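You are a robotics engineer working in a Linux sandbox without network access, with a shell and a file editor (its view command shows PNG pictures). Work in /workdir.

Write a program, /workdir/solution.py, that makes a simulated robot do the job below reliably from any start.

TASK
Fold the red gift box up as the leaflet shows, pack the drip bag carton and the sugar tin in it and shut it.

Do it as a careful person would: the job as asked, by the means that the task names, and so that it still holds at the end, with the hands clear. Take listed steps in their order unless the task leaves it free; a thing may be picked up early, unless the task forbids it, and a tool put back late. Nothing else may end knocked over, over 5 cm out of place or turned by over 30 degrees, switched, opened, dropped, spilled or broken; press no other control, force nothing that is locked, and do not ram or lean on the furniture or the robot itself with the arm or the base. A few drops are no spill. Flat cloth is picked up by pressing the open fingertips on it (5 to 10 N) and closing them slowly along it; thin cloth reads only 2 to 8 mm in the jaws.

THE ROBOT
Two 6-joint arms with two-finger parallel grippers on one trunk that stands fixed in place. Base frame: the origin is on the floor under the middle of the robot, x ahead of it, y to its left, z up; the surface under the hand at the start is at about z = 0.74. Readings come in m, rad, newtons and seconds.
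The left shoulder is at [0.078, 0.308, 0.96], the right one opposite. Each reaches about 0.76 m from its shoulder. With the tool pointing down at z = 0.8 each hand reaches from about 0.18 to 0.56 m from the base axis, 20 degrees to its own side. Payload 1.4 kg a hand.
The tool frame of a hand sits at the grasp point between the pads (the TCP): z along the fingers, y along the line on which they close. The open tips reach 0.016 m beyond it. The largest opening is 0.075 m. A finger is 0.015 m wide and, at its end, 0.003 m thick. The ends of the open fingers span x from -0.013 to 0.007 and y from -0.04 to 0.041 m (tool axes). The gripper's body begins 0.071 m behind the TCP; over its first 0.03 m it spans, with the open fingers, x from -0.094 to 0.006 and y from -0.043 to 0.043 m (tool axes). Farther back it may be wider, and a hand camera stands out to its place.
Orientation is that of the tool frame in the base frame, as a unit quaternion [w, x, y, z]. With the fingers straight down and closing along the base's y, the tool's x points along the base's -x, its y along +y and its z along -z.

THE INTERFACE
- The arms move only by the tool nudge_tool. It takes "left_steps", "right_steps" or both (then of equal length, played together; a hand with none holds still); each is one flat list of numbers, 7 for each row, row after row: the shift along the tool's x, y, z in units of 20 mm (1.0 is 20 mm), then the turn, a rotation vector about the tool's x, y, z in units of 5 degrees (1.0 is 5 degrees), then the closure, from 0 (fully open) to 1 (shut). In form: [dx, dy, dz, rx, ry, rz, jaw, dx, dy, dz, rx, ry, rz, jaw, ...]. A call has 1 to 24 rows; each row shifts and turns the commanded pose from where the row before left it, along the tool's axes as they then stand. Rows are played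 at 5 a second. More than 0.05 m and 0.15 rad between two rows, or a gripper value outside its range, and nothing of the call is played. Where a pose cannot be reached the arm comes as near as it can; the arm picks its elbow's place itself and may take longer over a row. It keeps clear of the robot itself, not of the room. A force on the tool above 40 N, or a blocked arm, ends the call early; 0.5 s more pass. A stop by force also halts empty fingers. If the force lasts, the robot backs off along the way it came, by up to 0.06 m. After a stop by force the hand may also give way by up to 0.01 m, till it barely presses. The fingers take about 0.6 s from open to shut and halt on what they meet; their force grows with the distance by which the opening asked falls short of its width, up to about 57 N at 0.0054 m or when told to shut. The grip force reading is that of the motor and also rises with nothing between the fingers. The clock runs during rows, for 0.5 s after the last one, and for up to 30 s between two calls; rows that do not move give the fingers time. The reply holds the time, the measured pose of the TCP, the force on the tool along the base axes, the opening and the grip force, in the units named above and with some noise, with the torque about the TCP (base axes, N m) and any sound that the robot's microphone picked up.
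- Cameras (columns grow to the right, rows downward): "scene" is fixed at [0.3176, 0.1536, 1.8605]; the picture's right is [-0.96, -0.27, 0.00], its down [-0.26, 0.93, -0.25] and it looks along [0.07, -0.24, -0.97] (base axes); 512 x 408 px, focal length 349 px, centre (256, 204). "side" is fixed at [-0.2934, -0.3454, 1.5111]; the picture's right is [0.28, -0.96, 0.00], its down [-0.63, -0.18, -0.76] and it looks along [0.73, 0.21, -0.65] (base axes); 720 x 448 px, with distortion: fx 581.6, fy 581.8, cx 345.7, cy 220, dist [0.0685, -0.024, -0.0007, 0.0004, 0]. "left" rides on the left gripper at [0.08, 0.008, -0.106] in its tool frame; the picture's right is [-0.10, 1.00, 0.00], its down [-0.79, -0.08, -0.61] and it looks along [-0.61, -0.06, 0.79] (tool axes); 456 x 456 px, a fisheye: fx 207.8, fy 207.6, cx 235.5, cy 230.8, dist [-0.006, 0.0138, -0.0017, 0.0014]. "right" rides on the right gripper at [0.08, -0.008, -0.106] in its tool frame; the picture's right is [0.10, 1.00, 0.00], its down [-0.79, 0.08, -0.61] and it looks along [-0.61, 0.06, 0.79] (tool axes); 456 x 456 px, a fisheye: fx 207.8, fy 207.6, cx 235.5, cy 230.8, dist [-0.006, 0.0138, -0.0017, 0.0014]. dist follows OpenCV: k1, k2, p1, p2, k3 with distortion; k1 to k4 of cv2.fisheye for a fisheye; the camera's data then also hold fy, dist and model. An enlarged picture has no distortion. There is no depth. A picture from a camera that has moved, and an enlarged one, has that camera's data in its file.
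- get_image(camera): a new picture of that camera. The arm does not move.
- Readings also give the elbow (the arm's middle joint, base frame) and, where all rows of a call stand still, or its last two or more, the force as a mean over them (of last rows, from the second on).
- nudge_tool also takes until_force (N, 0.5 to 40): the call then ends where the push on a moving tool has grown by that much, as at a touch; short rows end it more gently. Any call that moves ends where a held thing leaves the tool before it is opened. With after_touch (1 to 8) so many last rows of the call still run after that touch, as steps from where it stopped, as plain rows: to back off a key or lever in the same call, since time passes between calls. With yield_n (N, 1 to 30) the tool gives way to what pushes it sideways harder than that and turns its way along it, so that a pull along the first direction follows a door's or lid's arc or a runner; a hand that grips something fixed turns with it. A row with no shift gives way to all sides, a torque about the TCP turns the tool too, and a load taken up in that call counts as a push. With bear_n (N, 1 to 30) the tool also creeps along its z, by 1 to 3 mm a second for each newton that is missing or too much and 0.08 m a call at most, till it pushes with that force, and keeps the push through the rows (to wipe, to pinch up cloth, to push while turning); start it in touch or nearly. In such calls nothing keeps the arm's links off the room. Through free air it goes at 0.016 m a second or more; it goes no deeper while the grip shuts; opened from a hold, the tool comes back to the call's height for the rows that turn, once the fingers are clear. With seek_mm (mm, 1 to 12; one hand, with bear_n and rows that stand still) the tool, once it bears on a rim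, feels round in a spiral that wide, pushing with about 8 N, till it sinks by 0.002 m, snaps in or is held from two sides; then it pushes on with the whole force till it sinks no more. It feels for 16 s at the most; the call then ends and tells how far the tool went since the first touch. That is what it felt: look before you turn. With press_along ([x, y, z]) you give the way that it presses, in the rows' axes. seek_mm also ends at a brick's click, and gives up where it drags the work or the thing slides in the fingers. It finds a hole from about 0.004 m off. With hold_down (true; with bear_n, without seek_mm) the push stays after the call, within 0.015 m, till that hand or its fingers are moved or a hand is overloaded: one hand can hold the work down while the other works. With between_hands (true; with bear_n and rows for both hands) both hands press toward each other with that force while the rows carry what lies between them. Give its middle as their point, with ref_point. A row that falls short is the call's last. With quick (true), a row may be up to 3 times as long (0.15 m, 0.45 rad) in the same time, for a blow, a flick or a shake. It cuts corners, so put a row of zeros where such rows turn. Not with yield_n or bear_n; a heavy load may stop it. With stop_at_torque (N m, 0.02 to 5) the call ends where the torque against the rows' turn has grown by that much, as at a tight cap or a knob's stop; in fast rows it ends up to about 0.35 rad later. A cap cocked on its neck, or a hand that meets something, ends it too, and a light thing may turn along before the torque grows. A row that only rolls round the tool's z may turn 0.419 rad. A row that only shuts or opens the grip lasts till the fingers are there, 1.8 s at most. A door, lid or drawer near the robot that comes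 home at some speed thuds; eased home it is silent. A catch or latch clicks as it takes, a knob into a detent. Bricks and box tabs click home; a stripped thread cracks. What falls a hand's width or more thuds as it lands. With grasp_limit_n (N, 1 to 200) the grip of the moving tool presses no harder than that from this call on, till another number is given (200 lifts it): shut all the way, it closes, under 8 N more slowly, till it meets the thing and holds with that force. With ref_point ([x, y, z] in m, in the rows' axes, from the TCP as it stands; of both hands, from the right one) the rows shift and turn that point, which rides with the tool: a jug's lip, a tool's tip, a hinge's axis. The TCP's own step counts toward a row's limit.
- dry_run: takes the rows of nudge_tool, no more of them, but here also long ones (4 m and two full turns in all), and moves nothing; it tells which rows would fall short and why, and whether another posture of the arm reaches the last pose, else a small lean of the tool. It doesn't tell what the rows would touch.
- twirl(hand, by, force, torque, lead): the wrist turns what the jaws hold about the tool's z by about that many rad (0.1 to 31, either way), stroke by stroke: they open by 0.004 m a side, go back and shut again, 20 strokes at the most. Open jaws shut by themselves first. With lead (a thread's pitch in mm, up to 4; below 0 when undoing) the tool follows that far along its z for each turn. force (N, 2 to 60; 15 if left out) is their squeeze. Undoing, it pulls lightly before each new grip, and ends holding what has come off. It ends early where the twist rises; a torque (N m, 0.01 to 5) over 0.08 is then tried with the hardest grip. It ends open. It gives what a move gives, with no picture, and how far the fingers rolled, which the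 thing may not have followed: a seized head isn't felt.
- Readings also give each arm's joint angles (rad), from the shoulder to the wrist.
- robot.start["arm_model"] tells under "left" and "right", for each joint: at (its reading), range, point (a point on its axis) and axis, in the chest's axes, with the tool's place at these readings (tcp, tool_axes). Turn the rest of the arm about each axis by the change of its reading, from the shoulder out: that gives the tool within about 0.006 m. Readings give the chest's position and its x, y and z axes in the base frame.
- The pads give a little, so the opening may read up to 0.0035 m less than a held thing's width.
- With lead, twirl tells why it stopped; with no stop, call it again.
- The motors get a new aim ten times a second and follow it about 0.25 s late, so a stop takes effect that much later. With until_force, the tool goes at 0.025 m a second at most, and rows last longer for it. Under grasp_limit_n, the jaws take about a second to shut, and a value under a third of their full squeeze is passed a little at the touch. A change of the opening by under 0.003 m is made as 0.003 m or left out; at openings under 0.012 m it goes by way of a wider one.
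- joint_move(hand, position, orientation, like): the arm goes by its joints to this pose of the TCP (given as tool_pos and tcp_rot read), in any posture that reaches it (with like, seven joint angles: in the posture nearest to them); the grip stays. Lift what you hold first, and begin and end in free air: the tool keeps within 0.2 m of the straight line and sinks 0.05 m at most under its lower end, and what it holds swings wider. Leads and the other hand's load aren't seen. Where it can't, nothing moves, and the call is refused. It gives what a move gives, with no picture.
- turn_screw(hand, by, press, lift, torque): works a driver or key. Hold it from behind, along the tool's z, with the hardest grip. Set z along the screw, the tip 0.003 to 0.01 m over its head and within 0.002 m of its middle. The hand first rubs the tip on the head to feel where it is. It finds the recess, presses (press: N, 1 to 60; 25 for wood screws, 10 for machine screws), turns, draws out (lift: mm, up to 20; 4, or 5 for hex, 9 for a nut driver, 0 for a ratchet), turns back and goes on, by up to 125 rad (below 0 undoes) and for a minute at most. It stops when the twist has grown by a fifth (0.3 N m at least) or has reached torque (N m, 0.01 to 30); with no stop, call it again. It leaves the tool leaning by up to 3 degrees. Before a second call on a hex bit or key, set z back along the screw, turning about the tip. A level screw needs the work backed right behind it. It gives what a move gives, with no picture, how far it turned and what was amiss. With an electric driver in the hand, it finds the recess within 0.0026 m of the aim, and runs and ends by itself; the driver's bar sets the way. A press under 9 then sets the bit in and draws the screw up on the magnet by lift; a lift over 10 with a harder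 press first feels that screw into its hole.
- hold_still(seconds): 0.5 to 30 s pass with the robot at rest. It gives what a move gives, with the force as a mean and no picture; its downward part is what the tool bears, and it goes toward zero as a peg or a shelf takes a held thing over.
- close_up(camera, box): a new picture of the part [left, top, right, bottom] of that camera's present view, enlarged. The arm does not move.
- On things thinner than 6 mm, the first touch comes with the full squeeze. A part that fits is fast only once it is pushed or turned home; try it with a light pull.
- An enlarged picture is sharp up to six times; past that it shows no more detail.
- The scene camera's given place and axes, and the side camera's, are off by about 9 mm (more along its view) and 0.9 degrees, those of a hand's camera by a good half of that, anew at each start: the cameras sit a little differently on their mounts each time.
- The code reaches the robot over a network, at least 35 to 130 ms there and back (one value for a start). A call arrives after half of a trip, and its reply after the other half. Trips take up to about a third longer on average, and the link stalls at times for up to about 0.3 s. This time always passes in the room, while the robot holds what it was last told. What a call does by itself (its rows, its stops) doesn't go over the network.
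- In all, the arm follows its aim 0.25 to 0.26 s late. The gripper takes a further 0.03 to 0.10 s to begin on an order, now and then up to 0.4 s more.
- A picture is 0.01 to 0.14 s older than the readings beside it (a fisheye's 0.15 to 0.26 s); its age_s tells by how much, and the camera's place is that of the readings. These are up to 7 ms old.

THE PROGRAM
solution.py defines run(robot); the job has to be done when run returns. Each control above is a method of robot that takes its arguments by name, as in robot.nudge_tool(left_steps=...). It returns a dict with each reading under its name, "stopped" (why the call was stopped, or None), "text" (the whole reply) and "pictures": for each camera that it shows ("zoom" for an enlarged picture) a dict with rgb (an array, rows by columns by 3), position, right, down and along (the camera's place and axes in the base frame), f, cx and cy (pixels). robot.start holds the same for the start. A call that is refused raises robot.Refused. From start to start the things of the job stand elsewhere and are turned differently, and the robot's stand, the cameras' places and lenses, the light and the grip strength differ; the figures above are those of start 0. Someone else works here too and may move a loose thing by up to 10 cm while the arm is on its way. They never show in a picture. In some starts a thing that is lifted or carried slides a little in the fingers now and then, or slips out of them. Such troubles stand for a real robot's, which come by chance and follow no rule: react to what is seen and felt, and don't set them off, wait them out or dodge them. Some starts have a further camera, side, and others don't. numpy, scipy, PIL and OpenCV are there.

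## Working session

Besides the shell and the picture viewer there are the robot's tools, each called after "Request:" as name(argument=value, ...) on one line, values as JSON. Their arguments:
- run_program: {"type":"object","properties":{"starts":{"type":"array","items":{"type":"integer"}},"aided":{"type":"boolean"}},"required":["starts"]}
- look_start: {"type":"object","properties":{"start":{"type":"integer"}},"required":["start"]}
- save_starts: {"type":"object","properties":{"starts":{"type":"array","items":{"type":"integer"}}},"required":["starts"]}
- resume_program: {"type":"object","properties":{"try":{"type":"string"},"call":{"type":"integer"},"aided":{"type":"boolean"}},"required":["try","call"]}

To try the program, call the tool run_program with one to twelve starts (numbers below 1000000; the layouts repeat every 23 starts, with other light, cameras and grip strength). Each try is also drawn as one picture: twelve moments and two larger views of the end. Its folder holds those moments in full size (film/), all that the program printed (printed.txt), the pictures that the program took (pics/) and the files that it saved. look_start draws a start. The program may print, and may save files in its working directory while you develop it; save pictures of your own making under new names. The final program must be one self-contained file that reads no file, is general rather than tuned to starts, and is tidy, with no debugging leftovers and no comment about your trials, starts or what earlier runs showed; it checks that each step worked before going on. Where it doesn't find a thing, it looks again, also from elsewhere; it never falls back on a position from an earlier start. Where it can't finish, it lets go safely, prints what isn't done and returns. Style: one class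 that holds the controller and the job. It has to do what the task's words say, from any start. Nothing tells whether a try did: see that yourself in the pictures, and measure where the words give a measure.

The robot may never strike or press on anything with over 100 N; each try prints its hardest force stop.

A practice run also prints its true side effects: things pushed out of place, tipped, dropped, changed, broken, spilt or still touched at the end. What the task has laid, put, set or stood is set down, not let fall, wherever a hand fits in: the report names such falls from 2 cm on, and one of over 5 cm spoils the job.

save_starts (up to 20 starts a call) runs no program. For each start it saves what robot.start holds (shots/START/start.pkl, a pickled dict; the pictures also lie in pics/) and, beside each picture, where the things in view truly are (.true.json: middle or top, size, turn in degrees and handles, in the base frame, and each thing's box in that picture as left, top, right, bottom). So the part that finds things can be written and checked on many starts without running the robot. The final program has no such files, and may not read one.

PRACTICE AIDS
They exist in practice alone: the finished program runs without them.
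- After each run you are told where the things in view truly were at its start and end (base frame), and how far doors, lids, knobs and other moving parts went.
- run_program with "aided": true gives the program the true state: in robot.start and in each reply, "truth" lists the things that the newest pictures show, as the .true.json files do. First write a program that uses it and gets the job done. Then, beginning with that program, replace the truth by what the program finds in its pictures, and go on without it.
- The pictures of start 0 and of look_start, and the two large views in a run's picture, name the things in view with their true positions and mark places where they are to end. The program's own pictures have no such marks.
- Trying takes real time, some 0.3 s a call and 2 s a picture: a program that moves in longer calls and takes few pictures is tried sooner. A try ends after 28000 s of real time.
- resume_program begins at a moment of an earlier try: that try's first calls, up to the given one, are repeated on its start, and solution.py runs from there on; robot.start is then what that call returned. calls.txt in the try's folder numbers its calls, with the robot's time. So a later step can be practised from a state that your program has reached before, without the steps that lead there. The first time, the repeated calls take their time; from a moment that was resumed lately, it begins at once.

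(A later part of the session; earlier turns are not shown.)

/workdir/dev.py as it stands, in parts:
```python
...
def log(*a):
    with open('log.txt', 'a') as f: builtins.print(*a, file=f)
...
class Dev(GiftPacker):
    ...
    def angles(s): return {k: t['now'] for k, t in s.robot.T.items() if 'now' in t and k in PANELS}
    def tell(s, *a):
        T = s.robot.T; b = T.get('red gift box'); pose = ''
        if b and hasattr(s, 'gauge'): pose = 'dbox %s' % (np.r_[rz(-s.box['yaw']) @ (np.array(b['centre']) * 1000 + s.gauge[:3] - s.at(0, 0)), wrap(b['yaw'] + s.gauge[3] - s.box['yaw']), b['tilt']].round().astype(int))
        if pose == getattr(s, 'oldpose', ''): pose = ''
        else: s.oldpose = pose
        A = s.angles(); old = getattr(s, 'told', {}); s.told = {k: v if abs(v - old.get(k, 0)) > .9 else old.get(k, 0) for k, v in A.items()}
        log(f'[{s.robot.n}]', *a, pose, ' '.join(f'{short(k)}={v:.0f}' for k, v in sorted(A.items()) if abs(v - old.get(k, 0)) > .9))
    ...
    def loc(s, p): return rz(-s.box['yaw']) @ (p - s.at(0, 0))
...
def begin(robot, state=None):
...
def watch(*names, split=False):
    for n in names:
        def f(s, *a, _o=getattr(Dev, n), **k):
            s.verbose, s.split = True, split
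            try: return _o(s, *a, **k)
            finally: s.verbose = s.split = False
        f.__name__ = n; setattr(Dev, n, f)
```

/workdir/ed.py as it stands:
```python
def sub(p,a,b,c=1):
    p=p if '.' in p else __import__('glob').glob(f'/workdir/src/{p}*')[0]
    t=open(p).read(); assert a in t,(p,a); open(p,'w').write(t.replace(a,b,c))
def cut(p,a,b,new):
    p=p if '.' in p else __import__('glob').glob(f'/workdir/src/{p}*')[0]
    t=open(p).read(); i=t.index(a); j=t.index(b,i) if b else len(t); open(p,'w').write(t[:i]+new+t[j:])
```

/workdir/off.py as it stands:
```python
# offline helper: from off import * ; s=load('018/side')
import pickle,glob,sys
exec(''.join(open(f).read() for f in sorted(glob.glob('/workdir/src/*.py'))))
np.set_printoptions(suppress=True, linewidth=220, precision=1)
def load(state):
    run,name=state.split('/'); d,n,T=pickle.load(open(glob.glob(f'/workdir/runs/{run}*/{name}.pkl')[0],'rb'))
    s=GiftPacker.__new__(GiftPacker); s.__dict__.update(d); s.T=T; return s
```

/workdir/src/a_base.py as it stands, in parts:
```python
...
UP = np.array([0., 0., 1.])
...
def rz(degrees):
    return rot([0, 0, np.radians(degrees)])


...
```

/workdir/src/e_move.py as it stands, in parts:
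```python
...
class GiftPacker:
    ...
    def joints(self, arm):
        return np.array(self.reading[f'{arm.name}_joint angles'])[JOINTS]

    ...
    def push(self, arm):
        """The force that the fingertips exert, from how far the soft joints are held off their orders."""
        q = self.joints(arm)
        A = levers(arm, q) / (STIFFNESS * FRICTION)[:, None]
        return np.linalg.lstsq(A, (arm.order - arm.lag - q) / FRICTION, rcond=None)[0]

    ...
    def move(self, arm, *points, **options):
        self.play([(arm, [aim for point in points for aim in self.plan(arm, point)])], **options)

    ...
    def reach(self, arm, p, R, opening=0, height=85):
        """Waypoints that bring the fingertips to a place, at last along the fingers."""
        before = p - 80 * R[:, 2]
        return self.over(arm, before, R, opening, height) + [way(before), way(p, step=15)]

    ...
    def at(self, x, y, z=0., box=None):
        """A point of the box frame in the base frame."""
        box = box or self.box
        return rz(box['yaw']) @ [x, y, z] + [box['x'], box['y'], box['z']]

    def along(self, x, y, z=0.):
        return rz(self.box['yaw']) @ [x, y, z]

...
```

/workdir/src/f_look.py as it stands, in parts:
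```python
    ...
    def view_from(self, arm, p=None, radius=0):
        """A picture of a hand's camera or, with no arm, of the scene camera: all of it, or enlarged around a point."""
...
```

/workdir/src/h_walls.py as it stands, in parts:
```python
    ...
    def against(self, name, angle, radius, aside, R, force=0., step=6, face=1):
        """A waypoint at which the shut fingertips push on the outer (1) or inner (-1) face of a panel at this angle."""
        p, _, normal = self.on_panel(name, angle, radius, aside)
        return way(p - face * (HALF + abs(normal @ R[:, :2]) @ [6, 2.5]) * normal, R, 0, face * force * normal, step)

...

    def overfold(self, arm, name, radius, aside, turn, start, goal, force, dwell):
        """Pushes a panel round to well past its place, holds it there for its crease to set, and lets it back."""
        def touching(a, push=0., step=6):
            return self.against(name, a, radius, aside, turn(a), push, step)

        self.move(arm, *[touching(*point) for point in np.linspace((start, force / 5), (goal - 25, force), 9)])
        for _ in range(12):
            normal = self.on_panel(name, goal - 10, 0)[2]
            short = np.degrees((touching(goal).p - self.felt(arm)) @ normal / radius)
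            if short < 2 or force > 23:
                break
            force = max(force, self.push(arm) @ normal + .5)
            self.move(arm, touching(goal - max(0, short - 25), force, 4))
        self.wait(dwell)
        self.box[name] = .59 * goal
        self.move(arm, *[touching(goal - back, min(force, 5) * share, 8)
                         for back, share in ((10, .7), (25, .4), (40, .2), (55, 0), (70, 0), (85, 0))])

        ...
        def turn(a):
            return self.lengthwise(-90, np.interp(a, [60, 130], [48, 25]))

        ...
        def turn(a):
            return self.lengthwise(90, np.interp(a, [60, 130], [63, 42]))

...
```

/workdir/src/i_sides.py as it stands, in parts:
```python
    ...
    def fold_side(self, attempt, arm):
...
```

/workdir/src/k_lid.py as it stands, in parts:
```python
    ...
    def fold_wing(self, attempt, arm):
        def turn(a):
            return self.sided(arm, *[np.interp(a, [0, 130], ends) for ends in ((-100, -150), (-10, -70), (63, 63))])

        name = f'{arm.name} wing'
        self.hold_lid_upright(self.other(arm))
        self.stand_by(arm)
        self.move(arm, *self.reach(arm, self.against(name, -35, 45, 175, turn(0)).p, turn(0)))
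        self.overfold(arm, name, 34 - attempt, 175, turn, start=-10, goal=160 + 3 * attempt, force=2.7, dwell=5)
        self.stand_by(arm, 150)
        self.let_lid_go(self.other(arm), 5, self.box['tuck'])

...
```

```bash
cd /workdir && ./S 082 42 slant_side put_in; ./S 082 40 slant_side put_in; ./S 082 45 slant_side put_in; cat t.py; cat chk.py | head -60
```

```text
>> slant_side|~ RI=20 RT=15|[351] dbox [ 0 0 -1 -1 0] RI=7 RT=3
>> fold_side|~ dbox [ 0 0 -1 0 0] RBE=89 RFE=91 RI=37 RO=89 RT=98| LOOK RT=101/70|[385] dbox [ 0 -1 -1 0 0] RFE=90 RI=109 RT=70
>> fold_side 1|~ RI=58 RO=88 RT=86|~ RI=83 RT=76| LOOK RT=107/70 RI=80/109|[419] dbox [ 1 -1 -1 -1 0] front=86 RI=109 RO=90 RT=70
>> fold_side 2| STOPPED 424 row 17 (right hand): the held thing left the tool|~ dbox [-3 3 -1 -1 0] RFE=88 RI=78 RO=83 RT=53| STOPPED 429 row 6 (right hand): the held thing left the tool|~ dbox [-4 3 -1 0 0] RI=91 RO=88 RT=67| HEARD 438 heard: click, click|[454] dbox [ 0 -1 -1 -1 0] front=88 RFE=90 RI=86 RO=90 RT=94
>> slant_side|~ LI=21 LT=16|[472] dbox [ 0 -1 0 0 0] LI=8 LT=4
>> fold_side|~ dbox [ 0 -1 -1 0 0] LBE=89 LFE=90 LI=38 LO=88 LT=98| HEARD 486 heard: click, click|[502] dbox [ 1 -1 -1 0 0] back=90 front=89 LI=86 LO=90 LT=94
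>> turn_box|[505] pinch 2.0 dbox [0 2 0 0 0]|[518] dbox [ 1 -1 -1 0 0]
>> put_in|
>> slant_side|~ dbox [1 1 0 0 0] RI=21 RT=14|[396] dbox [0 1 0 0 0] RI=8 RT=-0
>> slant_side 1|~ dbox [1 2 0 0 0] RI=25 RT=12|[412] dbox [1 0 0 0 0] RI=11 RT=1
>> fold_side|~ dbox [1 1 0 0 0] RFE=89 RI=39 RO=88 RT=98|[446] dbox [0 0 0 1 0] RI=109 RO=90 RT=70
>> fold_side 1|~ dbox [0 0 0 0 0] front=87 RI=57 RO=89 RT=98|~ RI=83 RT=75| HEARD 460 heard: click, click|[476] dbox [0 0 0 1 0] back=88 front=88 RI=86 RT=94
>> slant_side|~ LI=22 LT=15|[494] LI=9 LT=3
>> fold_side|~ LBE=89 LFE=89 LI=34 LO=88 LT=99| HEARD 508 heard: click, click|[529] dbox [0 1 0 1 0] back=89 front=89 LI=86 LO=90 LT=94
>> put_in|
>> slant_side|~ RI=22 RT=14|[359] dbox [1 0 0 0 0] RI=9 RT=0
>> slant_side 1|~ RI=50 RO=4 RT=13|[376] dbox [0 1 0 0 0] RI=24 RO=0 RT=0
>> fold_side|~ RFE=89 RI=127 RO=88 RT=14| STOPPED 386 row 8 (right hand): the held thing left the tool|[413] dbox [0 0 0 1 0] RFE=90 RI=80 RO=51 RT=34
>> fold_side 1|~ dbox [0 0 0 0 0] RFE=89 RI=70 RO=89 RT=93|~ RI=94 RT=66| HEARD 434 heard: click, click|[443] RI=86 RT=93
>> slant_side|~ dbox [0 1 0 0 0] LI=22 LT=15|[461] dbox [0 0 0 0 0] LI=9 LT=3
>> fold_side|~ LBE=90 LFE=90 LI=31 LO=88 LT=99| LOOK LT=100/70 LI=79/109|[495] dbox [0 1 0 0 0] LBE=90 LFE=90 LI=109 LO=90 LT=70
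>> fold_side 1|~ LI=62 LT=98|~ LI=82 LO=88 LT=75| HEARD 510 heard: click, click|[530] dbox [0 0 0 0 0] back=89 front=89 LI=86 LO=90 LT=94
>> put_in|
from chk import *
import sys
for hx,sg in ((400,1),(425,-1)):
    s=fake('018/side'); print('====',hx,sg)
    s.hind,s.fore=s.arms[::sg]; s.home=dict(x=hx,y=0,yaw=-90); s.box.update(x=max(hx,420),y=-50*sg,yaw=90-90*sg)
    def do(f,*a,watch=[]):
        s.watch=watch; f(0,*a); s.park(*sorted(s.arms,key=lambda a:norm(a.force))); s.tell(f.__name__)
    do(s.slant_lid); do(s.raise_front); do(s.push_front_over); do(s.draw_back_up); do(s.push_back_over); do(s.turn_box)
    for a in s.arms: do(s.fold_ears,a,watch=LID)
    for w in (78,94): s.box.update(front=w,back=w); do(s.set_walls,watch=LID+['right front ear','right back ear'])
    for a in s.arms[::-1]: do(s.slant_side,a,watch=LID); do(s.fold_side,a,watch=LID)
    for a in s.arms: do(s.fold_wing,a)
    do(s.fold_tuck); do(s.shut_lid)
from off import *
import body
from scipy.spatial import cKDTree
def log(*a): pass
class Fake(GiftPacker):
    def reset(s): s.worst={}; s.n=0
    def wait(s,t): pass
    def shot(s,*a): pass
    clicks=0; latched=set()
    def play(s,*a,**k): s.clicks+=1
    def joints(s,arm): return arm.order-arm.lag-levers(arm,arm.q)@arm.force/STIFFNESS
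    def felt(s,arm): return arm.p
    def gap(s,arm): return max(arm.opening,2.2)
    def pts(s,arm):
        q=arm.q-arm.errors[:6]; p,R=true_pose(arm,q,arm.errors); p0,_,P,A=chain(arm,arm.q); P=P+p-p0
        X,N=body.hand_pts(round(arm.opening/10)*10,arm.sign); X=[(X-TIP)@R.T+p]; N=[N]
        for n,v in body.arm_parts(P/1000,A).items():
            a,b=v[:10],v[10:]; c=np.vstack([a+(b-a)*t for t in np.linspace(0,1,12)]); X.append(c); N.append([n]*len(c))
        return np.vstack(X),np.concatenate(N)
    def note(s,k,v,info=''):
        if v<s.worst.get(k,(1e9,))[0]: s.worst[k]=(round(v),info)
    def order(s,arm):
        r=super().order(arm); p,R=true_pose(arm,arm.q-arm.errors[:6],arm.errors); s.n+=1
        at=(rz(-s.box['yaw'])@(arm.p-s.at(0,0))).round().astype(int).tolist(); w=arm.name[0]
        m=np.degrees(norm(rotvec(R@arm.R.T)))+norm(p-arm.p)
        if m>2: s.note(w+' IK',-m,f'{at} q{arm.q.round(1).tolist()}')
        if norm(arm.p-getattr(arm,'last',0))<8: return r
        arm.last=arm.p; X,N=me=s.pts(arm)
        d,n=body.plate_dist(X,N)
        if d<25: s.note(w+' plate',d,f'{n}{at}')
        d,a,b=body.pair_dist(me,s.pts(s.other(arm)))
        if d<25: s.note(w+' hands',d,f'{a}/{b}{at}')
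        z=np.where(np.char.startswith(N,'f0'),99,X[:,2]-s.box['z']); i=z.argmin()
        if z[i]<8: s.note(w+' table',z[i],f'{N[i]}{at}')
        for name,(Rp,t) in frames(s.box).items():
            if name not in s.watch: continue
            Y=(X-t)@Rp; near=np.nonzero(abs(Y[:,2])<4)[0]
            if len(near):
                dd=[-cv2.pointPolygonTest(PANELS[name].outline,tuple(Y[i,:2]),True) for i in near]; i=int(np.argmin(dd))
                if dd[i]<2: s.note(f'{w} hits {name}',dd[i],f'{N[near[i]]}{at}')
        return r
    def tell(s,*a):
        if s.worst: print(a[0],'|','; '.join(f'{k} {v[0]} {v[1]}' for k,v in s.worst.items()))
        s.reset()
def fake(state):
    s=load(state); s.__class__=Fake; s.reset(); s.watch=[]
    for a in s.arms:
        if len(a.aim)==2: a.aim=a.sent=(*a.aim,a.opening)
    return s
LID=['lid','tuck','left wing','right wing']
def panel_pts(box,names):
    out={}
    for n in names:
        o=PANELS[n].outline; x,y=np.meshgrid(np.arange(o[:,0].min(),o[:,0].max(),4),np.arange(o[:,1].min(),o[:,1].max(),4))
        g=np.array([[a,b,0] for a,b in zip(x.ravel(),y.ravel()) if cv2.pointPolygonTest(o,(float(a),float(b)),False)>=0]+list(RIMS[n][0])); R,t=frames(box)[n]; out[n]=g@R.T+t
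    return cKDTree(np.vstack(list(out.values())))
def pose(s,arm,p,R,opening=0):
    arm.q,m=solve(arm,p,R); arm.p,arm.R,arm.opening=p,R,opening
    lim=np.minimum(arm.q-arm.errors[:6]-arm.low,arm.high-arm.q+arm.errors[:6])[[0,3,4,5]].min()
    return (np.degrees(lim) if m<2 else -m)
```

```bash
cd /workdir && grep -n "^ *550\b" runs/082_start24/calls.txt | cut -c1-120; grep -n "^ *351\b" runs/082_start42/calls.txt | cut -c1-120; ls runs/082_start24/c55* runs/082_start42/c35*
cat > main3.tmp <<'E'
def main(robot):
    t=robot.start['t']
    if t>1300:
        watch('fold_wing',split=8)
        s=begin(robot,'082_start24/c550'); s.goal='x'
        s.fold_wing(0,s.right); s.tell('END')
    else:
        watch('latch_side',split=8)
        s=begin(robot,'082_start42/c351'); s.goal='x'
        s.fold_side(0,s.right); s.tell('END')
E
./mk - < main3.tmp
```

```text
550:550 1375.7 s close_up
351:351 889.6 s close_up
runs/082_start24/c550.pkl
runs/082_start42/c351.pkl
```

Request:
resume_program(try="082_start24", call=550, aided=true)

```text
start 24: the program ran to its end; ended at 1450 s after 32 calls; force stops 0; side effects: none; picture: runs/083_start24/film.png
truly, at the start (base frame, m): red gift box middle [0.446, -0.007, 0.735], turned -59.0 degrees; drip bag carton middle [0.507, 0.315, 0.742], turned -146.0 degrees; red gift box inside top [0.45, -0.005, 0.736], turned -59.0 degrees; sugar tin middle [0.461, -0.354, 0.742], turned -160.0 degrees; red gift box front wall middle [0.375, -0.05, 0.735], turned to 0.0 degrees (shut 90.0, open 0.0); red gift box left front ear middle [0.317, 0.048, 0.735], turned to -0.0 degrees (shut 90.0, open 0.0); red gift box right front ear middle [0.435, -0.146, 0.735], turned to -0.0 degrees (shut 90.0, open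 0.0); red gift box left outer wall middle [0.382, 0.098, 0.735], turned to -0.0 degrees (shut 90.0, open 0.0); red gift box left wall top middle [0.365, 0.127, 0.735], turned to 0.0 degrees (shut 90.0, open 0.0); red gift box right outer wall middle [0.51, -0.112, 0.735], turned to -0.0 degrees (shut 90.0, open 0.0); red gift box left inner wall middle [0.348, 0.154, 0.735], turned to 0.0 degrees (shut 90.0, open 0.0); red gift box right wall top middle [0.527, -0.14, 0.735], turned to 0.0 degrees (shut 90.0, open 0.0); red gift box right inner wall middle [0.544, -0.168, 0.735], turned to 0.0 degrees (shut 90.0, open 0.0); red gift box back wall middle [0.518, 0.037, 0.735], turned to -0.0 degrees (shut 90.0, open 0.0); red gift box left back ear middle [0.457, 0.133, 0.735], turned to 0.0 degrees (shut 90.0, open 0.0); red gift box right back ear middle [0.575, -0.061, 0.735], turned to 0.0 degrees (shut 90.0, open 0.0)
truly, at the end (base frame, m): red gift box middle [0.411, 0.009, 0.735], turned -82.0 degrees; drip bag carton middle [0.406, 0.005, 0.745], turned 98.0 degrees; red gift box inside top [0.415, 0.009, 0.736], turned -82.0 degrees; sugar tin middle [0.405, 0.007, 0.763], turned -82.0 degrees; red gift box right lid wing middle [0.453, -0.078, 0.845], turned to 64.2 degrees (shut 90.0, open 0.0); red gift box left lid wing middle [0.428, 0.092, 0.845], turned to 93.5 degrees (shut 90.0, open 0.0); red gift box right wall top middle [0.424, -0.081, 0.794], turned to 93.1 degrees (shut 90.0, open 0.0); red gift box tuck flap middle [0.454, 0.014, 0.924], turned to -0.4 degrees (shut 90.0, open 0.0); red gift box right front ear middle [0.394, -0.085, 0.763], turned to 89.5 degrees (shut 90.0, open 0.0); red gift box right outer wall middle [0.424, -0.084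, 0.765], turned to 89.5 degrees (shut 90.0, open 0.0); red gift box right inner wall middle [0.423, -0.077, 0.764], turned to 86.2 degrees (shut 90.0, open 0.0); red gift box left wall top middle [0.399, 0.098, 0.794], turned to 93.4 degrees (shut 90.0, open 0.0); red gift box right back ear middle [0.453, -0.077, 0.763], turned to 89.5 degrees (shut 90.0, open 0.0); red gift box lid middle [0.46, 0.015, 0.846], turned to 4.3 degrees (shut 90.0, open 0.0); red gift box left outer wall middle [0.399, 0.101, 0.765], turned to 89.5 degrees (shut 90.0, open 0.0); red gift box left back ear middle [0.429, 0.102, 0.763], turned to 89.5 degrees (shut 90.0, open 0.0)
truly, parts that move: red gift box front wall turns from 90 (shut) to 0 (open) degrees: 0 at the start, 0 to 146.8 on the way, 89.9 at the end; red gift box left front ear turns from 90 (shut) to 0 (open) degrees: -0 at the start, -27.9 to 153.7 on the way, 89.5 at the end; red gift box right front ear turns from 90 (shut) to 0 (open) degrees: -0 at the start, -27.9 to 159.9 on the way, 89.5 at the end; red gift box left outer wall turns from 90 (shut) to 0 (open) degrees: -0 at the start, -0.4 to 90.4 on the way, 89.5 at the end; red gift box left wall top turns from 90 (shut) to 0 (open) degrees: 0 at the start, 0 to 98.7 on the way, 93.4 at the end; red gift box right outer wall turns from 90 (shut) to 0 (open) degrees: -0 at the start, -0.3 to 90.3 on the way, 89.5 at the end; red gift box left inner wall turns from 90 (shut) to 0 (open) degrees: 0 at the start, 0 to 104.4 on the way, 85.9 at the end; red gift box right wall top turns from 90 (shut) to 0 (open) degrees: 0 at the start, 0 to 98.3 on the way, 93.1 at the end
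```

Request:
resume_program(try="082_start42", call=351, aided=true)

```text
start 42: the program ran to its end; ended at 966 s after 30 calls; force stops 0; side effects: gift box is still touched; picture: runs/084_start42/film.png
truly, at the start (base frame, m): red gift box middle [0.477, -0.127, 0.736], turned -102.0 degrees; drip bag carton middle [0.622, 0.164, 0.744], turned 149.0 degrees; red gift box inside top [0.481, -0.128, 0.738], turned -102.0 degrees; sugar tin middle [0.4, -0.504, 0.744], turned 148.0 degrees; red gift box right inner wall middle [0.437, -0.311, 0.736], turned to 0.0 degrees (shut 90.0, open 0.0); red gift box right front ear middle [0.373, -0.221, 0.736], turned to -0.0 degrees (shut 90.0, open 0.0); red gift box right wall top middle [0.444, -0.279, 0.736], turned to 0.0 degrees (shut 90.0, open 0.0); red gift box right outer wall middle [0.451, -0.247, 0.736], turned to -0.0 degrees (shut 90.0, open 0.0); red gift box right back ear middle [0.533, -0.255, 0.736], turned to 0.0 degrees (shut 90.0, open 0.0); red gift box front wall middle [0.395, -0.11, 0.736], turned to 0.0 degrees (shut 90.0, open 0.0); red gift box back wall middle [0.558, -0.144, 0.736], turned to -0.0 degrees (shut 90.0, open 0.0); red gift box right lid wing middle [0.617, -0.263, 0.736], turned to 0.0 degrees (shut 90.0, open 0.0); red gift box left front ear middle [0.42, 0.001, 0.736], turned to -0.0 degrees (shut 90.0, open 0.0); red gift box lid middle [0.638, -0.161, 0.736], turned to -0.0 degrees (shut 90.0, open 0.0); red gift box left outer wall middle [0.502, -0.007, 0.736], turned to -0.0 degrees (shut 90.0, open 0.0); red gift box left back ear middle [0.581, -0.033, 0.736], turned to 0.0 degrees (shut 90.0, open 0.0)
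truly, at the end (base frame, m): red gift box middle [0.448, -0.001, 0.736], turned -90.0 degrees; drip bag carton middle [0.532, 0.36, 0.744], turned 150.0 degrees; red gift box inside top [0.452, -0.001, 0.738], turned -90.0 degrees; sugar tin middle [0.4, -0.504, 0.744], turned 148.0 degrees; red gift box right wall top middle [0.448, -0.091, 0.795], turned to 93.5 degrees (shut 90.0, open 0.0); red gift box left front ear middle [0.417, 0.088, 0.765], turned to 91.1 degrees (shut 90.0, open 0.0); red gift box left back ear middle [0.478, 0.089, 0.764], turned to 88.2 degrees (shut 90.0, open 0.0); red gift box front wall middle [0.393, -0.001, 0.766], turned to 88.0 degrees (shut 90.0, open 0.0); red gift box back wall middle [0.502, -0.001, 0.766], turned to 90.7 degrees (shut 90.0, open 0.0); red gift box right outer wall middle [0.448, -0.095, 0.766], turned to 89.5 degrees (shut 90.0, open 0.0); red gift box right inner wall middle [0.448, -0.088, 0.766], turned to 85.8 degrees (shut 90.0, open 0.0); red gift box left outer wall middle [0.448, 0.122, 0.737], turned to 0.3 degrees (shut 90.0, open 0.0); red gift box right front ear middle [0.417, -0.091, 0.765], turned to 89.5 degrees (shut 90.0, open 0.0); red gift box right back ear middle [0.478, -0.091, 0.764], turned to 89.5 degrees (shut 90.0, open 0.0); red gift box right lid wing middle [0.531, -0.105, 0.839], turned to 0.1 degrees (shut 90.0, open 0.0); red gift box left wall top middle [0.448, 0.155, 0.737], turned to -0.0 degrees (shut 90.0, open 0.0)
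truly, parts that move: red gift box right inner wall turns from 90 (shut) to 0 (open) degrees: 0 at the start, 0 to 109.7 on the way, 85.8 at the end; red gift box right front ear turns from 90 (shut) to 0 (open) degrees: -0 at the start, -27.9 to 161.2 on the way, 89.5 at the end; red gift box right wall top turns from 90 (shut) to 0 (open) degrees: 0 at the start, 0 to 98 on the way, 93.5 at the end; red gift box right outer wall turns from 90 (shut) to 0 (open) degrees: -0 at the start, -0.3 to 90.4 on the way, 89.5 at the end; red gift box right back ear turns from 90 (shut) to 0 (open) degrees: 0 at the start, -75.1 to 150.3 on the way, 89.5 at the end; red gift box front wall turns from 90 (shut) to 0 (open) degrees: 0 at the start, 0 to 146.7 on the way, 88 at the end; red gift box back wall turns from 90 (shut) to 0 (open) degrees: -0 at the start, -0.1 to 160 on the way, 90.7 at the end; red gift box right lid wing turns from 90 (shut) to 0 (open) degrees: 0 at the start, 0 to 0.1 on the way, 0.1 at the end
```

```bash
cd /workdir; cut -c1-170 runs/083_start24/log.txt; cut -c1-170 runs/084_start42/log.txt
```

```text
[553] r [ 91 -26  62] e[ 1 -4  0] F[-2  2 -2] o0  back=90
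[554] r [ 91 -26  62] e[ 0 -6 -2] F[ -1   1 -15] o0  
[556] l [-45  44 184] e[-2 -5 -8] F[-1 -1  0] o64  
[557] l [-45  10 177] e[-3  1 -1] F[ 1  0 -1] o20  lid=16 tuck=1
[558] l [-45  10 177] e[-2  1 -1] F[ 0 -1 -1] o2  lid=19
[558]   pinch 2.1  
[559] l [-45  10 177] e[-3  0 -2] F[ 0  2 -7] o2  
[560] r [200 -20 120] e[ 3 -4  0] F[-3  4 -4] o0  
[563] r [115  61 128] e[-3 -6  0] F[1 0 1] o0  
[564] r [114  44 122] e[-3 -6  0] F[ 1 -1  0] o0  RW=2
[565] r [117  34 118] e[0 0 4] F[ 0 -1 -1] o0  RW=9
[566] r [116  24 115] e[1 4 6] F[ 0 -2 -1] o0  lid=20 RW=15 tuck=-0
[567] r [112  14 111] e[2 5 7] F[-1 -2 -1] o0  RW=34
[568] r [104   6 108] e[2 0 5] F[-3 -1 -1] o0  RW=57
[569] r [ 95   1 106] e[ 0 -4  4] F[-4  1 -1] o0  RW=79
[570] r [ 84  -1 106] e[-2 -5  5] F[-4  2 -2] o0  RW=99
[571] r [ 72   0 106] e[-2 -4  6] F[-6  5 -3] o0  RW=117
[572] r [ 62   5 108] e[-5  0 12] F[-5  6 -2] o0 dbox [0 0 0 0 0] RW=141
[573] r [ 52  17 112] e[-12  15  41] F[-4  7 -1] o0 dbox [-3  8  0  3  0] lid=17 RW=85 tuck=6
[574]   dwell dbox [-4  8  0  3  0] RW=84
[575] r [ 55  12 111] e[-7  8 29] F[-7  9 -5] o0 dbox [-4  9  0  3  0] lid=20 tuck=2
[576] r [ 62   5 108] e[-7  1 17] F[-5  7 -4] o0 dbox [-4  9  0  2  0] 
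[577] r [ 70   1 106] e[-4 -2  9] F[-4  4 -3] o0  RW=81 tuck=0
[578] r [ 80  -1 106] e[-2 -2  9] F[-3  3 -3] o0 dbox [-4 10  0  2  0] lid=22 RW=68 tuck=-1
[579] r [ 89  -1 106] e[-4 -2  9] F[-2  3 -3] o0  RW=58
[580] r [ 98   2 107] e[-5 -3 10] F[-2  2 -2] o0  RW=47
[581] r [200 -20 160] e[ 3 -1  4] F[-3  3 -2] o0  RW=64
[582] l [-160   21  241] e[-4 -2  0] F[ 1  0 -1] o30 dbox [-2 16  0  7  0] lid=4
[582] END  
[360]   dwell  RBE=89 RFE=91 RI=36 RO=89 RT=98
[362] l [-35   8   4] e[-2 -2  0] F[ 1  1 -5] o0  RFE=90 RI=63
[363] r [81 -8 11] e[-3 -9 -7] F[ 1 -1  0] o31  RI=62
[364] r [81 -8 11] e[ 0 -5 -4] F[0 0 2] o31  
[365] r [85 -8 11] e[ 0 -4 -4] F[ 1 -1  2] o21 dbox [ 0  1 -1  0  0] RI=87 RT=81
   STOPPED 366 stopped in row 1 (right hand): the held thing left the tool; the commanded pose is now the measured one
[369] r [89 -8 11] e[-1 -4 -2] F[1 0 1] o15 dbox [-2  2 -1  0  0] RI=107 RO=90 RT=70
[370] r [90 -8 11] e[ 0 -3 -2] F[0 0 1] o8 dbox [-1  2 -1  0  0] RI=110
[371] r [90 -8 11] e[ 0 -3 -2] F[0 0 1] o8  
   HEARD 372 heard: click, click
[372] r [90 -8 11] e[-3 -4 -5] F[  1  -1 -18] o9  RI=100 RT=80
[373] r [90 -8 11] e[-3 -4 -8] F[  1  -1 -17] o9  
[374] r [90 -8 75] e[0 0 1] F[ 0  1 -1] o30  RI=99
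[375] r [88  0 75] e[ 1 -1 -2] F[0 0 1] o0  
[376] r [88  0 75] e[ 1 -1 -2] F[0 0 1] o0  
[377] r [87  1 77] e[1 0 0] F[0 0 0] o0  
[378] r [87  0 76] e[0 0 0] F[0 0 0] o0  
[379] r [87  0 63] e[ 0  0 -1] F[0 0 0] o0  
[380] r [87  0 63] e[ 0 -1 -4] F[  1   0 -21] o0  RI=86 RT=95
[381] r [87  0 93] e[0 1 2] F[ 0  0 -1] o0  RT=94
[381] END  
```

```bash
cd /workdir && ls runs/083_start24/ runs/083_start24/film; cat mont.py
```

```text
runs/083_start24/:
calls.txt
film
film.png
log.txt
pics
printed.txt
solution.py

runs/083_start24/film:
00_0s.png
01_43s.png
02_94s.png
03_135s.png
04_220s.png
05_312s.png
06_492s.png
07_696s.png
08_865s.png
09_1018s.png
10_1258s.png
11_1450s.png
import sys,glob
from PIL import Image
# mont.py run cols width [pattern] [from] [to]
run=sys.argv[1]; cols=int(sys.argv[2]); w=int(sys.argv[3]); pat=sys.argv[4] if len(sys.argv)>4 else 'pics/*zoom.png'
d=sorted(glob.glob('runs/*'))[-1] if run=='-' else glob.glob(f'runs/{run}*')[0]
fs=sorted(glob.glob(f'{d}/{pat}'))
if len(sys.argv)>5: fs=eval('fs['+sys.argv[5]+']') if ':' in sys.argv[5] else [fs[int(i)] for i in sys.argv[5].split(',')]
ims=[Image.open(f).convert('RGB') for f in fs]; ims=[i.resize((w,int(i.height*w/i.width)),Image.LANCZOS) for i in ims]
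h=max(i.height for i in ims)
W=Image.new('RGB',(w*cols,h*((len(ims)+cols-1)//cols)))
from PIL import ImageDraw
for i,im in enumerate(ims):
    ImageDraw.Draw(im).text((3,3),fs[i].split('/')[-1],fill=(0,255,0)); W.paste(im,((i%cols)*w,(i//cols)*h))
W.save('m0.png'); print(d,len(fs))
```

View /workdir/runs/083_start24/film.png

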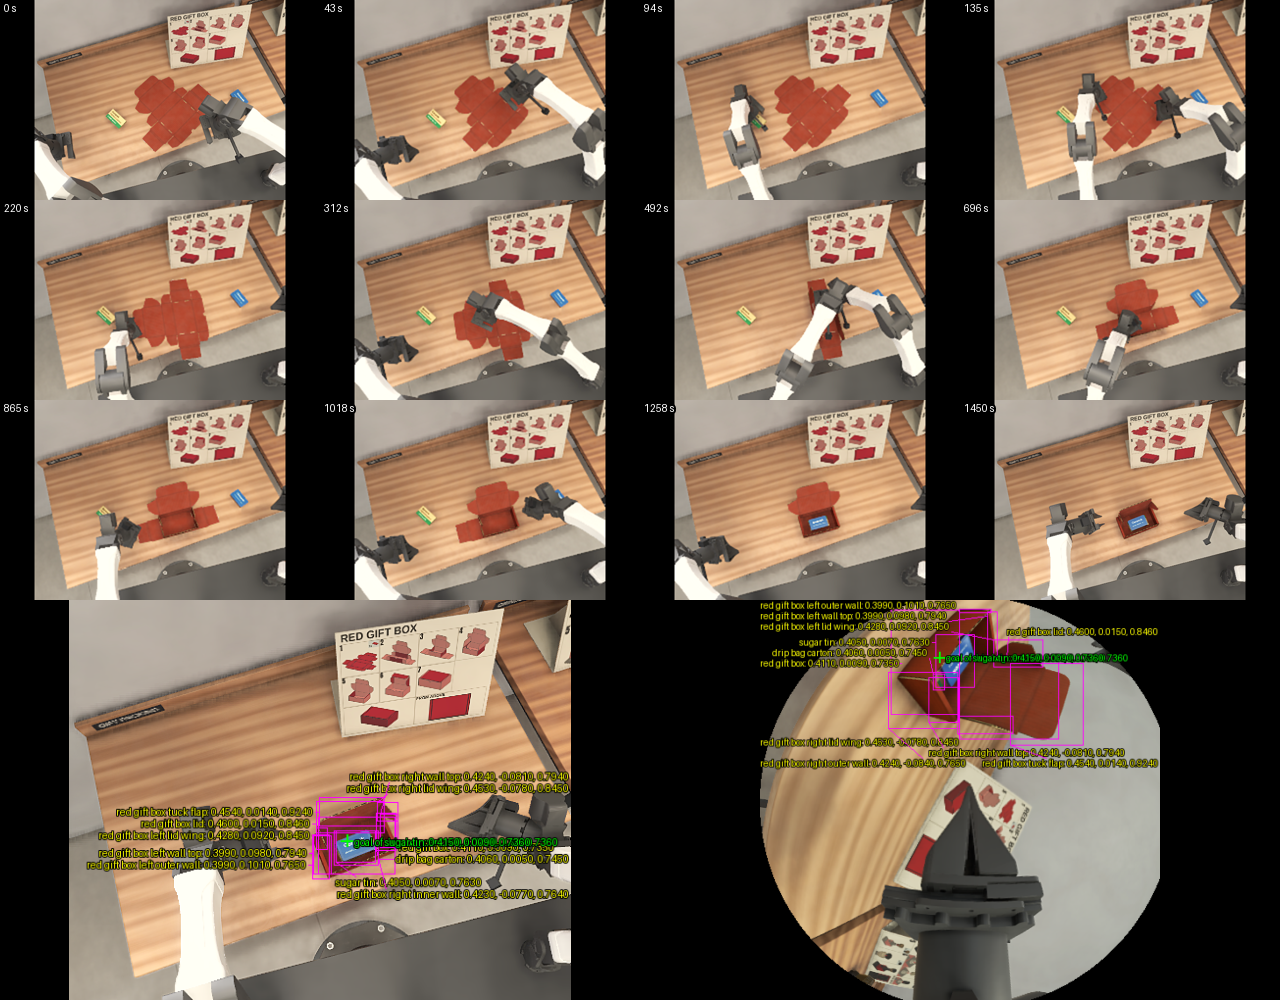

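```bash
cd /workdir
cat > main3.tmp <<'E'
def main(robot):
    t=robot.start['t']
    watch('fold_wing',split=8)
    s=begin(robot,'082_start24/c550'); s.goal='x'
    op=Dev.play
    def play(s,plans,**k):
        op(s,plans,**k); a=plans[0][0]
        if a is s.right:
            log('      q',s.joints(a).round(2).tolist(),'d',np.degrees(a.order-s.joints(a)), 'wf',s.along(0,0)+rz(-s.box['yaw'])@s.reading['right_wrist_force'])
            w=s.angles()['right wing']
            if 50<s.loc(a.p)[0]<90 and s.loc(a.p)[2]>100 and not hasattr(s,'done'):
                s.view_from(None,s.at(60,10,110),90); s.view_from(s.left,s.at(60,10,110),70); s.view_from(a,s.at(60,10,110),70)
                if s.loc(a.p)[0]<54: s.done=1
    Dev.play=play
    s.fold_wing(0,s.right); s.tell('END')
E
./mk - < main3.tmp
```

```text
(no output)
```

Request:
resume_program(try="082_start24", call=550, aided=true)

```text
start 24: the program ran to its end; ended at 1452 s after 44 calls; force stops 0; side effects: none; picture: runs/085_start24/film.png
truly, at the start (base frame, m): red gift box middle [0.446, -0.007, 0.735], turned -59.0 degrees; drip bag carton middle [0.507, 0.315, 0.742], turned -146.0 degrees; red gift box inside top [0.45, -0.005, 0.736], turned -59.0 degrees; sugar tin middle [0.461, -0.354, 0.742], turned -160.0 degrees; red gift box front wall middle [0.375, -0.05, 0.735], turned to 0.0 degrees (shut 90.0, open 0.0); red gift box left front ear middle [0.317, 0.048, 0.735], turned to -0.0 degrees (shut 90.0, open 0.0); red gift box right front ear middle [0.435, -0.146, 0.735], turned to -0.0 degrees (shut 90.0, open 0.0); red gift box left outer wall middle [0.382, 0.098, 0.735], turned to -0.0 degrees (shut 90.0, open 0.0); red gift box left wall top middle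 [0.365, 0.127, 0.735], turned to 0.0 degrees (shut 90.0, open 0.0); red gift box right outer wall middle [0.51, -0.112, 0.735], turned to -0.0 degrees (shut 90.0, open 0.0); red gift box left inner wall middle [0.348, 0.154, 0.735], turned to 0.0 degrees (shut 90.0, open 0.0); red gift box right wall top middle [0.527, -0.14, 0.735], turned to 0.0 degrees (shut 90.0, open 0.0); red gift box right inner wall middle [0.544, -0.168, 0.735], turned to 0.0 degrees (shut 90.0, open 0.0); red gift box back wall middle [0.518, 0.037, 0.735], turned to -0.0 degrees (shut 90.0, open 0.0); red gift box left back ear middle [0.457, 0.133, 0.735], turned to 0.0 degrees (shut 90.0, open 0.0); red gift box right back ear middle [0.575, -0.061, 0.735], turned to 0.0 degrees (shut 90.0, open 0.0)
truly, at the end (base frame, m): red gift box middle [0.412, 0.008, 0.735], turned -82.0 degrees; drip bag carton middle [0.406, 0.004, 0.745], turned 98.0 degrees; red gift box inside top [0.416, 0.008, 0.736], turned -82.0 degrees; sugar tin middle [0.406, 0.006, 0.763], turned -82.0 degrees; red gift box right lid wing middle [0.454, -0.079, 0.845], turned to 63.0 degrees (shut 90.0, open 0.0); red gift box left lid wing middle [0.429, 0.092, 0.845], turned to 93.5 degrees (shut 90.0, open 0.0); red gift box right wall top middle [0.423, -0.081, 0.794], turned to 93.2 degrees (shut 90.0, open 0.0); red gift box tuck flap middle [0.455, 0.014, 0.924], turned to -0.4 degrees (shut 90.0, open 0.0); red gift box right front ear middle [0.393, -0.085, 0.763], turned to 89.5 degrees (shut 90.0, open 0.0); red gift box right outer wall middle [0.424, -0.085, 0.765], turned to 89.5 degrees (shut 90.0, open 0.0); red gift box right inner wall middle [0.423, -0.078, 0.764], turned to 86.1 degrees (shut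 90.0, open 0.0); red gift box left wall top middle [0.4, 0.097, 0.794], turned to 93.4 degrees (shut 90.0, open 0.0); red gift box lid middle [0.461, 0.014, 0.846], turned to 4.3 degrees (shut 90.0, open 0.0); red gift box left outer wall middle [0.399, 0.101, 0.765], turned to 89.5 degrees (shut 90.0, open 0.0); red gift box left inner wall middle [0.4, 0.094, 0.764], turned to 85.9 degrees (shut 90.0, open 0.0); red gift box front wall middle [0.358, 0.001, 0.764], turned to 89.9 degrees (shut 90.0, open 0.0)
truly, parts that move: red gift box front wall turns from 90 (shut) to 0 (open) degrees: 0 at the start, 0 to 89.9 on the way, 89.9 at the end; red gift box left front ear turns from 90 (shut) to 0 (open) degrees: -0 at the start, -0 to -0 on the way, -0 at the end; red gift box right front ear turns from 90 (shut) to 0 (open) degrees: -0 at the start, -0 to 89.5 on the way, 89.5 at the end; red gift box left outer wall turns from 90 (shut) to 0 (open) degrees: -0 at the start, -0 to 89.6 on the way, 89.5 at the end; red gift box left wall top turns from 90 (shut) to 0 (open) degrees: 0 at the start, 0 to 93.4 on the way, 93.4 at the end; red gift box right outer wall turns from 90 (shut) to 0 (open) degrees: -0 at the start, -0 to 89.5 on the way, 89.5 at the end; red gift box left inner wall turns from 90 (shut) to 0 (open) degrees: 0 at the start, 0 to 85.9 on the way, 85.9 at the end; red gift box right wall top turns from 90 (shut) to 0 (open) degrees: 0 at the start, 0 to 93.2 on the way, 93.2 at the end
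```

```bash
cd /workdir && sed -n '12,36p' runs/085_start24/log.txt | cut -c1-150; python mont.py 085 6 250 'pics/*zoom.png' '-12:'
```

```text
[563] r [115  61 128] e[-4 -6  1] F[1 0 1] o0  
      q [0.07, 0.65, 1.82, 0.24, 0.52, 0.48] d [-0.2  1.3 -0.6 -0.2 -0.1  0.2] wf [ 1.3  3.1 -0.1]
[564] r [114  44 122] e[-2 -6  0] F[ 1 -1  0] o0  RW=2
      q [0.07, 0.61, 1.92, 0.18, 0.52, 0.48] d [ 0.   0.6 -0.8  0.2 -0.   0.1] wf [ 0.3  1.8 -0.8]
[565] r [117  34 118] e[-1  0  5] F[ 1 -2 -1] o0  RW=9
      q [0.06, 0.55, 2.06, -0.02, 0.55, 0.58] d [-0.2  0.9 -0.5  1.8  0.  -0.3] wf [-0.3  4.9 -1.2]
[566] r [116  24 115] e[1 5 7] F[ 0 -3 -1] o0  RW=17
      q [0.08, 0.46, 2.28, -0.36, 0.65, 0.8] d [ 0.5  0.9  0.1  2.4 -0.8 -0.2] wf [ 0.2  5.4 -2.3]
[567] r [112  14 111] e[1 3 6] F[-1 -2 -1] o0  RW=38
      q [0.11, 0.41, 2.47, -0.65, 0.78, 0.98] d [ 0.7  0.8 -0.2  2.1 -1.3 -0.1] wf [1.2 2.7 0.8]
[568] r [104   6 108] e[ 2 -1  5] F[-3 -1 -2] o0  RW=59
      q [0.18, 0.37, 2.62, -0.87, 0.94, 1.12] d [ 0.7  0.9 -0.5  1.3 -1.4  0.3] wf [3.  1.5 0.7]
[569] r [ 95   1 106] e[ 0 -4  4] F[-4  1 -2] o0  RW=81
      q [0.28, 0.36, 2.72, -1.03, 1.14, 1.25] d [ 0.5  0.7 -0.9  0.5 -1.1  0.3] wf [1.1 1.1 1.1]
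[570] r [ 84  -1 106] e[-2 -5  5] F[-4  2 -1] o0  RW=100
      q [0.42, 0.34, 2.78, -1.11, 1.38, 1.37] d [ 0.2  0.8 -0.9 -1.  -1.2  0.1] wf [ 0.6 -0.2  1.4]
[574] r [ 72   0 106] e[-2 -4  7] F[-6  6 -3] o0  RW=117
      q [0.55, 0.34, 2.78, -1.13, 1.63, 1.47] d [ 0.1  0.5 -1.4 -0.6 -0.7  0.5] wf [ 1.8  0.4 -0.4]
[578] r [ 62   5 108] e[-4  0 12] F[-6  7 -3] o0 dbox [0 0 0 0 0] RW=140
      q [0.65, 0.32, 2.73, -1.07, 1.82, 1.56] d [-0.3  0.5 -1.6 -1.2 -0.9  0.3] wf [ 1.9 -0.3  0.3]
[582] r [ 52  17 112] e[-11  16  46] F[-5  9 -1] o0 dbox [-3  8  0  3  0] lid=16 RW=83 tuck=7
      q [0.64, 0.32, 2.65, -1.1, 1.84, 1.57] d [-0.7  0.8 -2.1 -2.4  1.4  0.6] wf [ 0.8 -3.  -1.1]
[586]   dwell  
[587] r [ 55  12 111] e[-8  8 31] F[-6  8 -5] o0 dbox [-3 10  0  3  0] lid=20 tuck=2
      q [0.66, 0.33, 2.69, -1.1, 1.84, 1.57] d [-0.7  0.9 -0.8  0.7 -0.7 -0.3] wf [0.1 0.8 2.3]
runs/085_start24 12
```

View /workdir/m0.png

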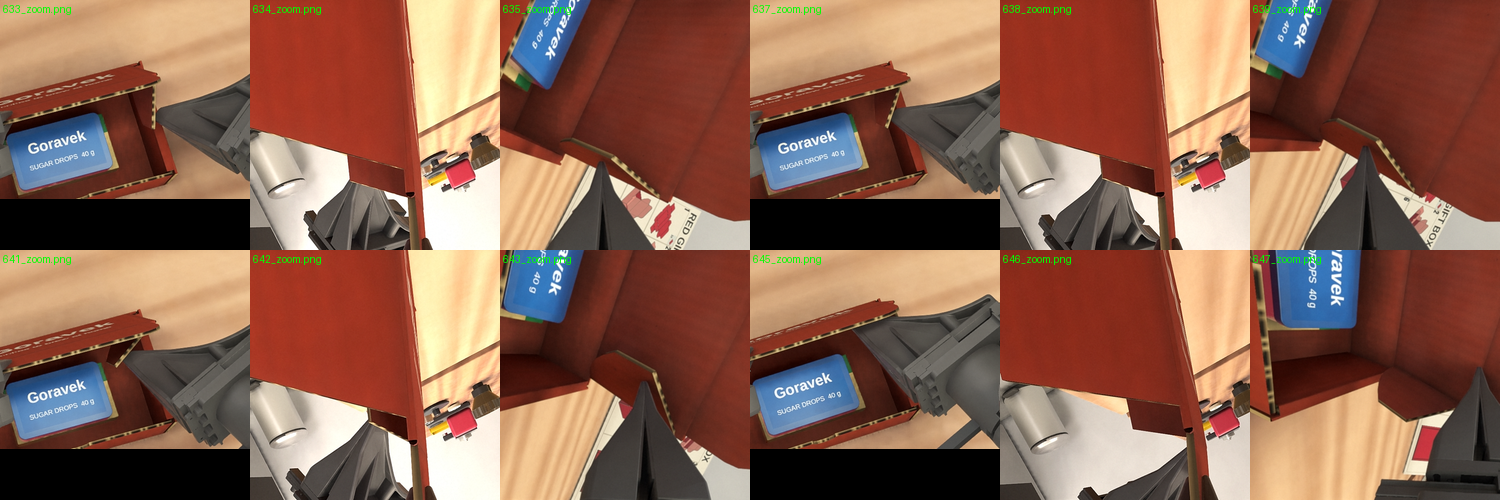

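```bash
cd /workdir && cp -r src old/src_085 && python - <<'E'
from ed import *
sub('g_','def overfold(self, arm, name, radius, aside, turn, start, goal, force, dwell):','def overfold(self, arm, name, radius, aside, turn, start, goal, force, dwell, increase=20.):') if 'def overfold' in open('src/g_drag.py').read() else sub('h_','def overfold(self, arm, name, radius, aside, turn, start, goal, force, dwell):','def overfold(self, arm, name, radius, aside, turn, start, goal, force, dwell, increase=20.):')
sub('h_','force = max(force, self.push(arm) @ normal + .5)','force = np.clip(self.push(arm) @ normal + .5, force, force + increase)')
sub('k_','''        self.move(arm, *self.reach(arm, self.against(name, -35, 45, 175, turn(0)).p, turn(0)))
        self.overfold(arm, name, 34 - attempt, 175, turn, start=-10, goal=160 + 3 * attempt, force=2.7, dwell=5)''','''        self.move(arm, *self.reach(arm, self.against(name, -35, 45, 170, turn(0)).p, turn(0)))
        self.overfold(arm, name, 34, 170, turn, start=-10, goal=160 + 3 * attempt, force=2.5, dwell=5, increase=.3)''')
E
cat > main3.tmp <<'E'
def main(robot):
    t=robot.start['t']
    if t>1300:
        watch('fold_wing')
        s=begin(robot,'082_start24/c550'); s.goal='x'
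        s.fold_wing(0,s.right); s.tell('END')
    else:
        watch('latch_side')
        s=begin(robot,'082_start42/c351'); s.goal='x'
        s.fold_side(0,s.right); s.tell('END')
E
./mk - < main3.tmp
```

```text
(no output)
```

Request:
resume_program(try="082_start24", call=550, aided=true)

```text
start 24: the program ran to its end; ended at 1443 s after 19 calls; force stops 0; side effects: none; picture: runs/086_start24/film.png
truly, at the start (base frame, m): red gift box middle [0.446, -0.007, 0.735], turned -59.0 degrees; drip bag carton middle [0.507, 0.315, 0.742], turned -146.0 degrees; red gift box inside top [0.45, -0.005, 0.736], turned -59.0 degrees; sugar tin middle [0.461, -0.354, 0.742], turned -160.0 degrees; red gift box front wall middle [0.375, -0.05, 0.735], turned to 0.0 degrees (shut 90.0, open 0.0); red gift box left front ear middle [0.317, 0.048, 0.735], turned to -0.0 degrees (shut 90.0, open 0.0); red gift box right front ear middle [0.435, -0.146, 0.735], turned to -0.0 degrees (shut 90.0, open 0.0); red gift box left outer wall middle [0.382, 0.098, 0.735], turned to -0.0 degrees (shut 90.0, open 0.0); red gift box left wall top middle [0.365, 0.127, 0.735], turned to 0.0 degrees (shut 90.0, open 0.0); red gift box right outer wall middle [0.51, -0.112, 0.735], turned to -0.0 degrees (shut 90.0, open 0.0); red gift box left inner wall middle [0.348, 0.154, 0.735], turned to 0.0 degrees (shut 90.0, open 0.0); red gift box right wall top middle [0.527, -0.14, 0.735], turned to 0.0 degrees (shut 90.0, open 0.0); red gift box right inner wall middle [0.544, -0.168, 0.735], turned to 0.0 degrees (shut 90.0, open 0.0); red gift box back wall middle [0.518, 0.037, 0.735], turned to -0.0 degrees (shut 90.0, open 0.0); red gift box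 left back ear middle [0.457, 0.133, 0.735], turned to 0.0 degrees (shut 90.0, open 0.0); red gift box right back ear middle [0.575, -0.061, 0.735], turned to 0.0 degrees (shut 90.0, open 0.0)
truly, at the end (base frame, m): red gift box middle [0.404, 0.004, 0.735], turned -84.0 degrees; drip bag carton middle [0.4, 0.002, 0.745], turned 97.0 degrees; red gift box inside top [0.408, 0.004, 0.736], turned -84.0 degrees; sugar tin middle [0.4, 0.004, 0.763], turned -84.0 degrees; red gift box right lid wing middle [0.441, -0.074, 0.845], turned to 91.7 degrees (shut 90.0, open 0.0); red gift box left lid wing middle [0.424, 0.087, 0.845], turned to 93.5 degrees (shut 90.0, open 0.0); red gift box right wall top middle [0.414, -0.086, 0.794], turned to 93.2 degrees (shut 90.0, open 0.0); red gift box right outer wall middle [0.414, -0.089, 0.765], turned to 89.5 degrees (shut 90.0, open 0.0); red gift box tuck flap middle [0.447, 0.009, 0.924], turned to 0.7 degrees (shut 90.0, open 0.0); red gift box right inner wall middle [0.414, -0.082, 0.764], turned to 86.1 degrees (shut 90.0, open 0.0); red gift box left wall top middle [0.395, 0.094, 0.794], turned to 93.4 degrees (shut 90.0, open 0.0); red gift box lid middle [0.454, 0.009, 0.846], turned to 4.4 degrees (shut 90.0, open 0.0); red gift box left outer wall middle [0.394, 0.097, 0.765], turned to 89.5 degrees (shut 90.0, open 0.0); red gift box left inner wall middle [0.395, 0.09, 0.764], turned to 85.9 degrees (shut 90.0, open 0.0); red gift box front wall middle [0.351, -0.002, 0.764], turned to 89.9 degrees (shut 90.0, open 0.0); red gift box back wall middle [0.458, 0.01, 0.764], turned to 90.1 degrees (shut 90.0, open 0.0)
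truly, parts that move: red gift box front wall turns from 90 (shut) to 0 (open) degrees: 0 at the start, 0 to 89.9 on the way, 89.9 at the end; red gift box left front ear turns from 90 (shut) to 0 (open) degrees: -0 at the start, -0 to -0 on the way, -0 at the end; red gift box right front ear turns from 90 (shut) to 0 (open) degrees: -0 at the start, -0 to -0 on the way, -0 at the end; red gift box left outer wall turns from 90 (shut) to 0 (open) degrees: -0 at the start, -0 to 89.6 on the way, 89.5 at the end; red gift box left wall top turns from 90 (shut) to 0 (open) degrees: 0 at the start, 0 to 93.4 on the way, 93.4 at the end; red gift box right outer wall turns from 90 (shut) to 0 (open) degrees: -0 at the start, -0 to 89.6 on the way, 89.5 at the end; red gift box left inner wall turns from 90 (shut) to 0 (open) degrees: 0 at the start, 0 to 85.9 on the way, 85.9 at the end; red gift box right wall top turns from 90 (shut) to 0 (open) degrees: 0 at the start, 0 to 93.2 on the way, 93.2 at the end
```

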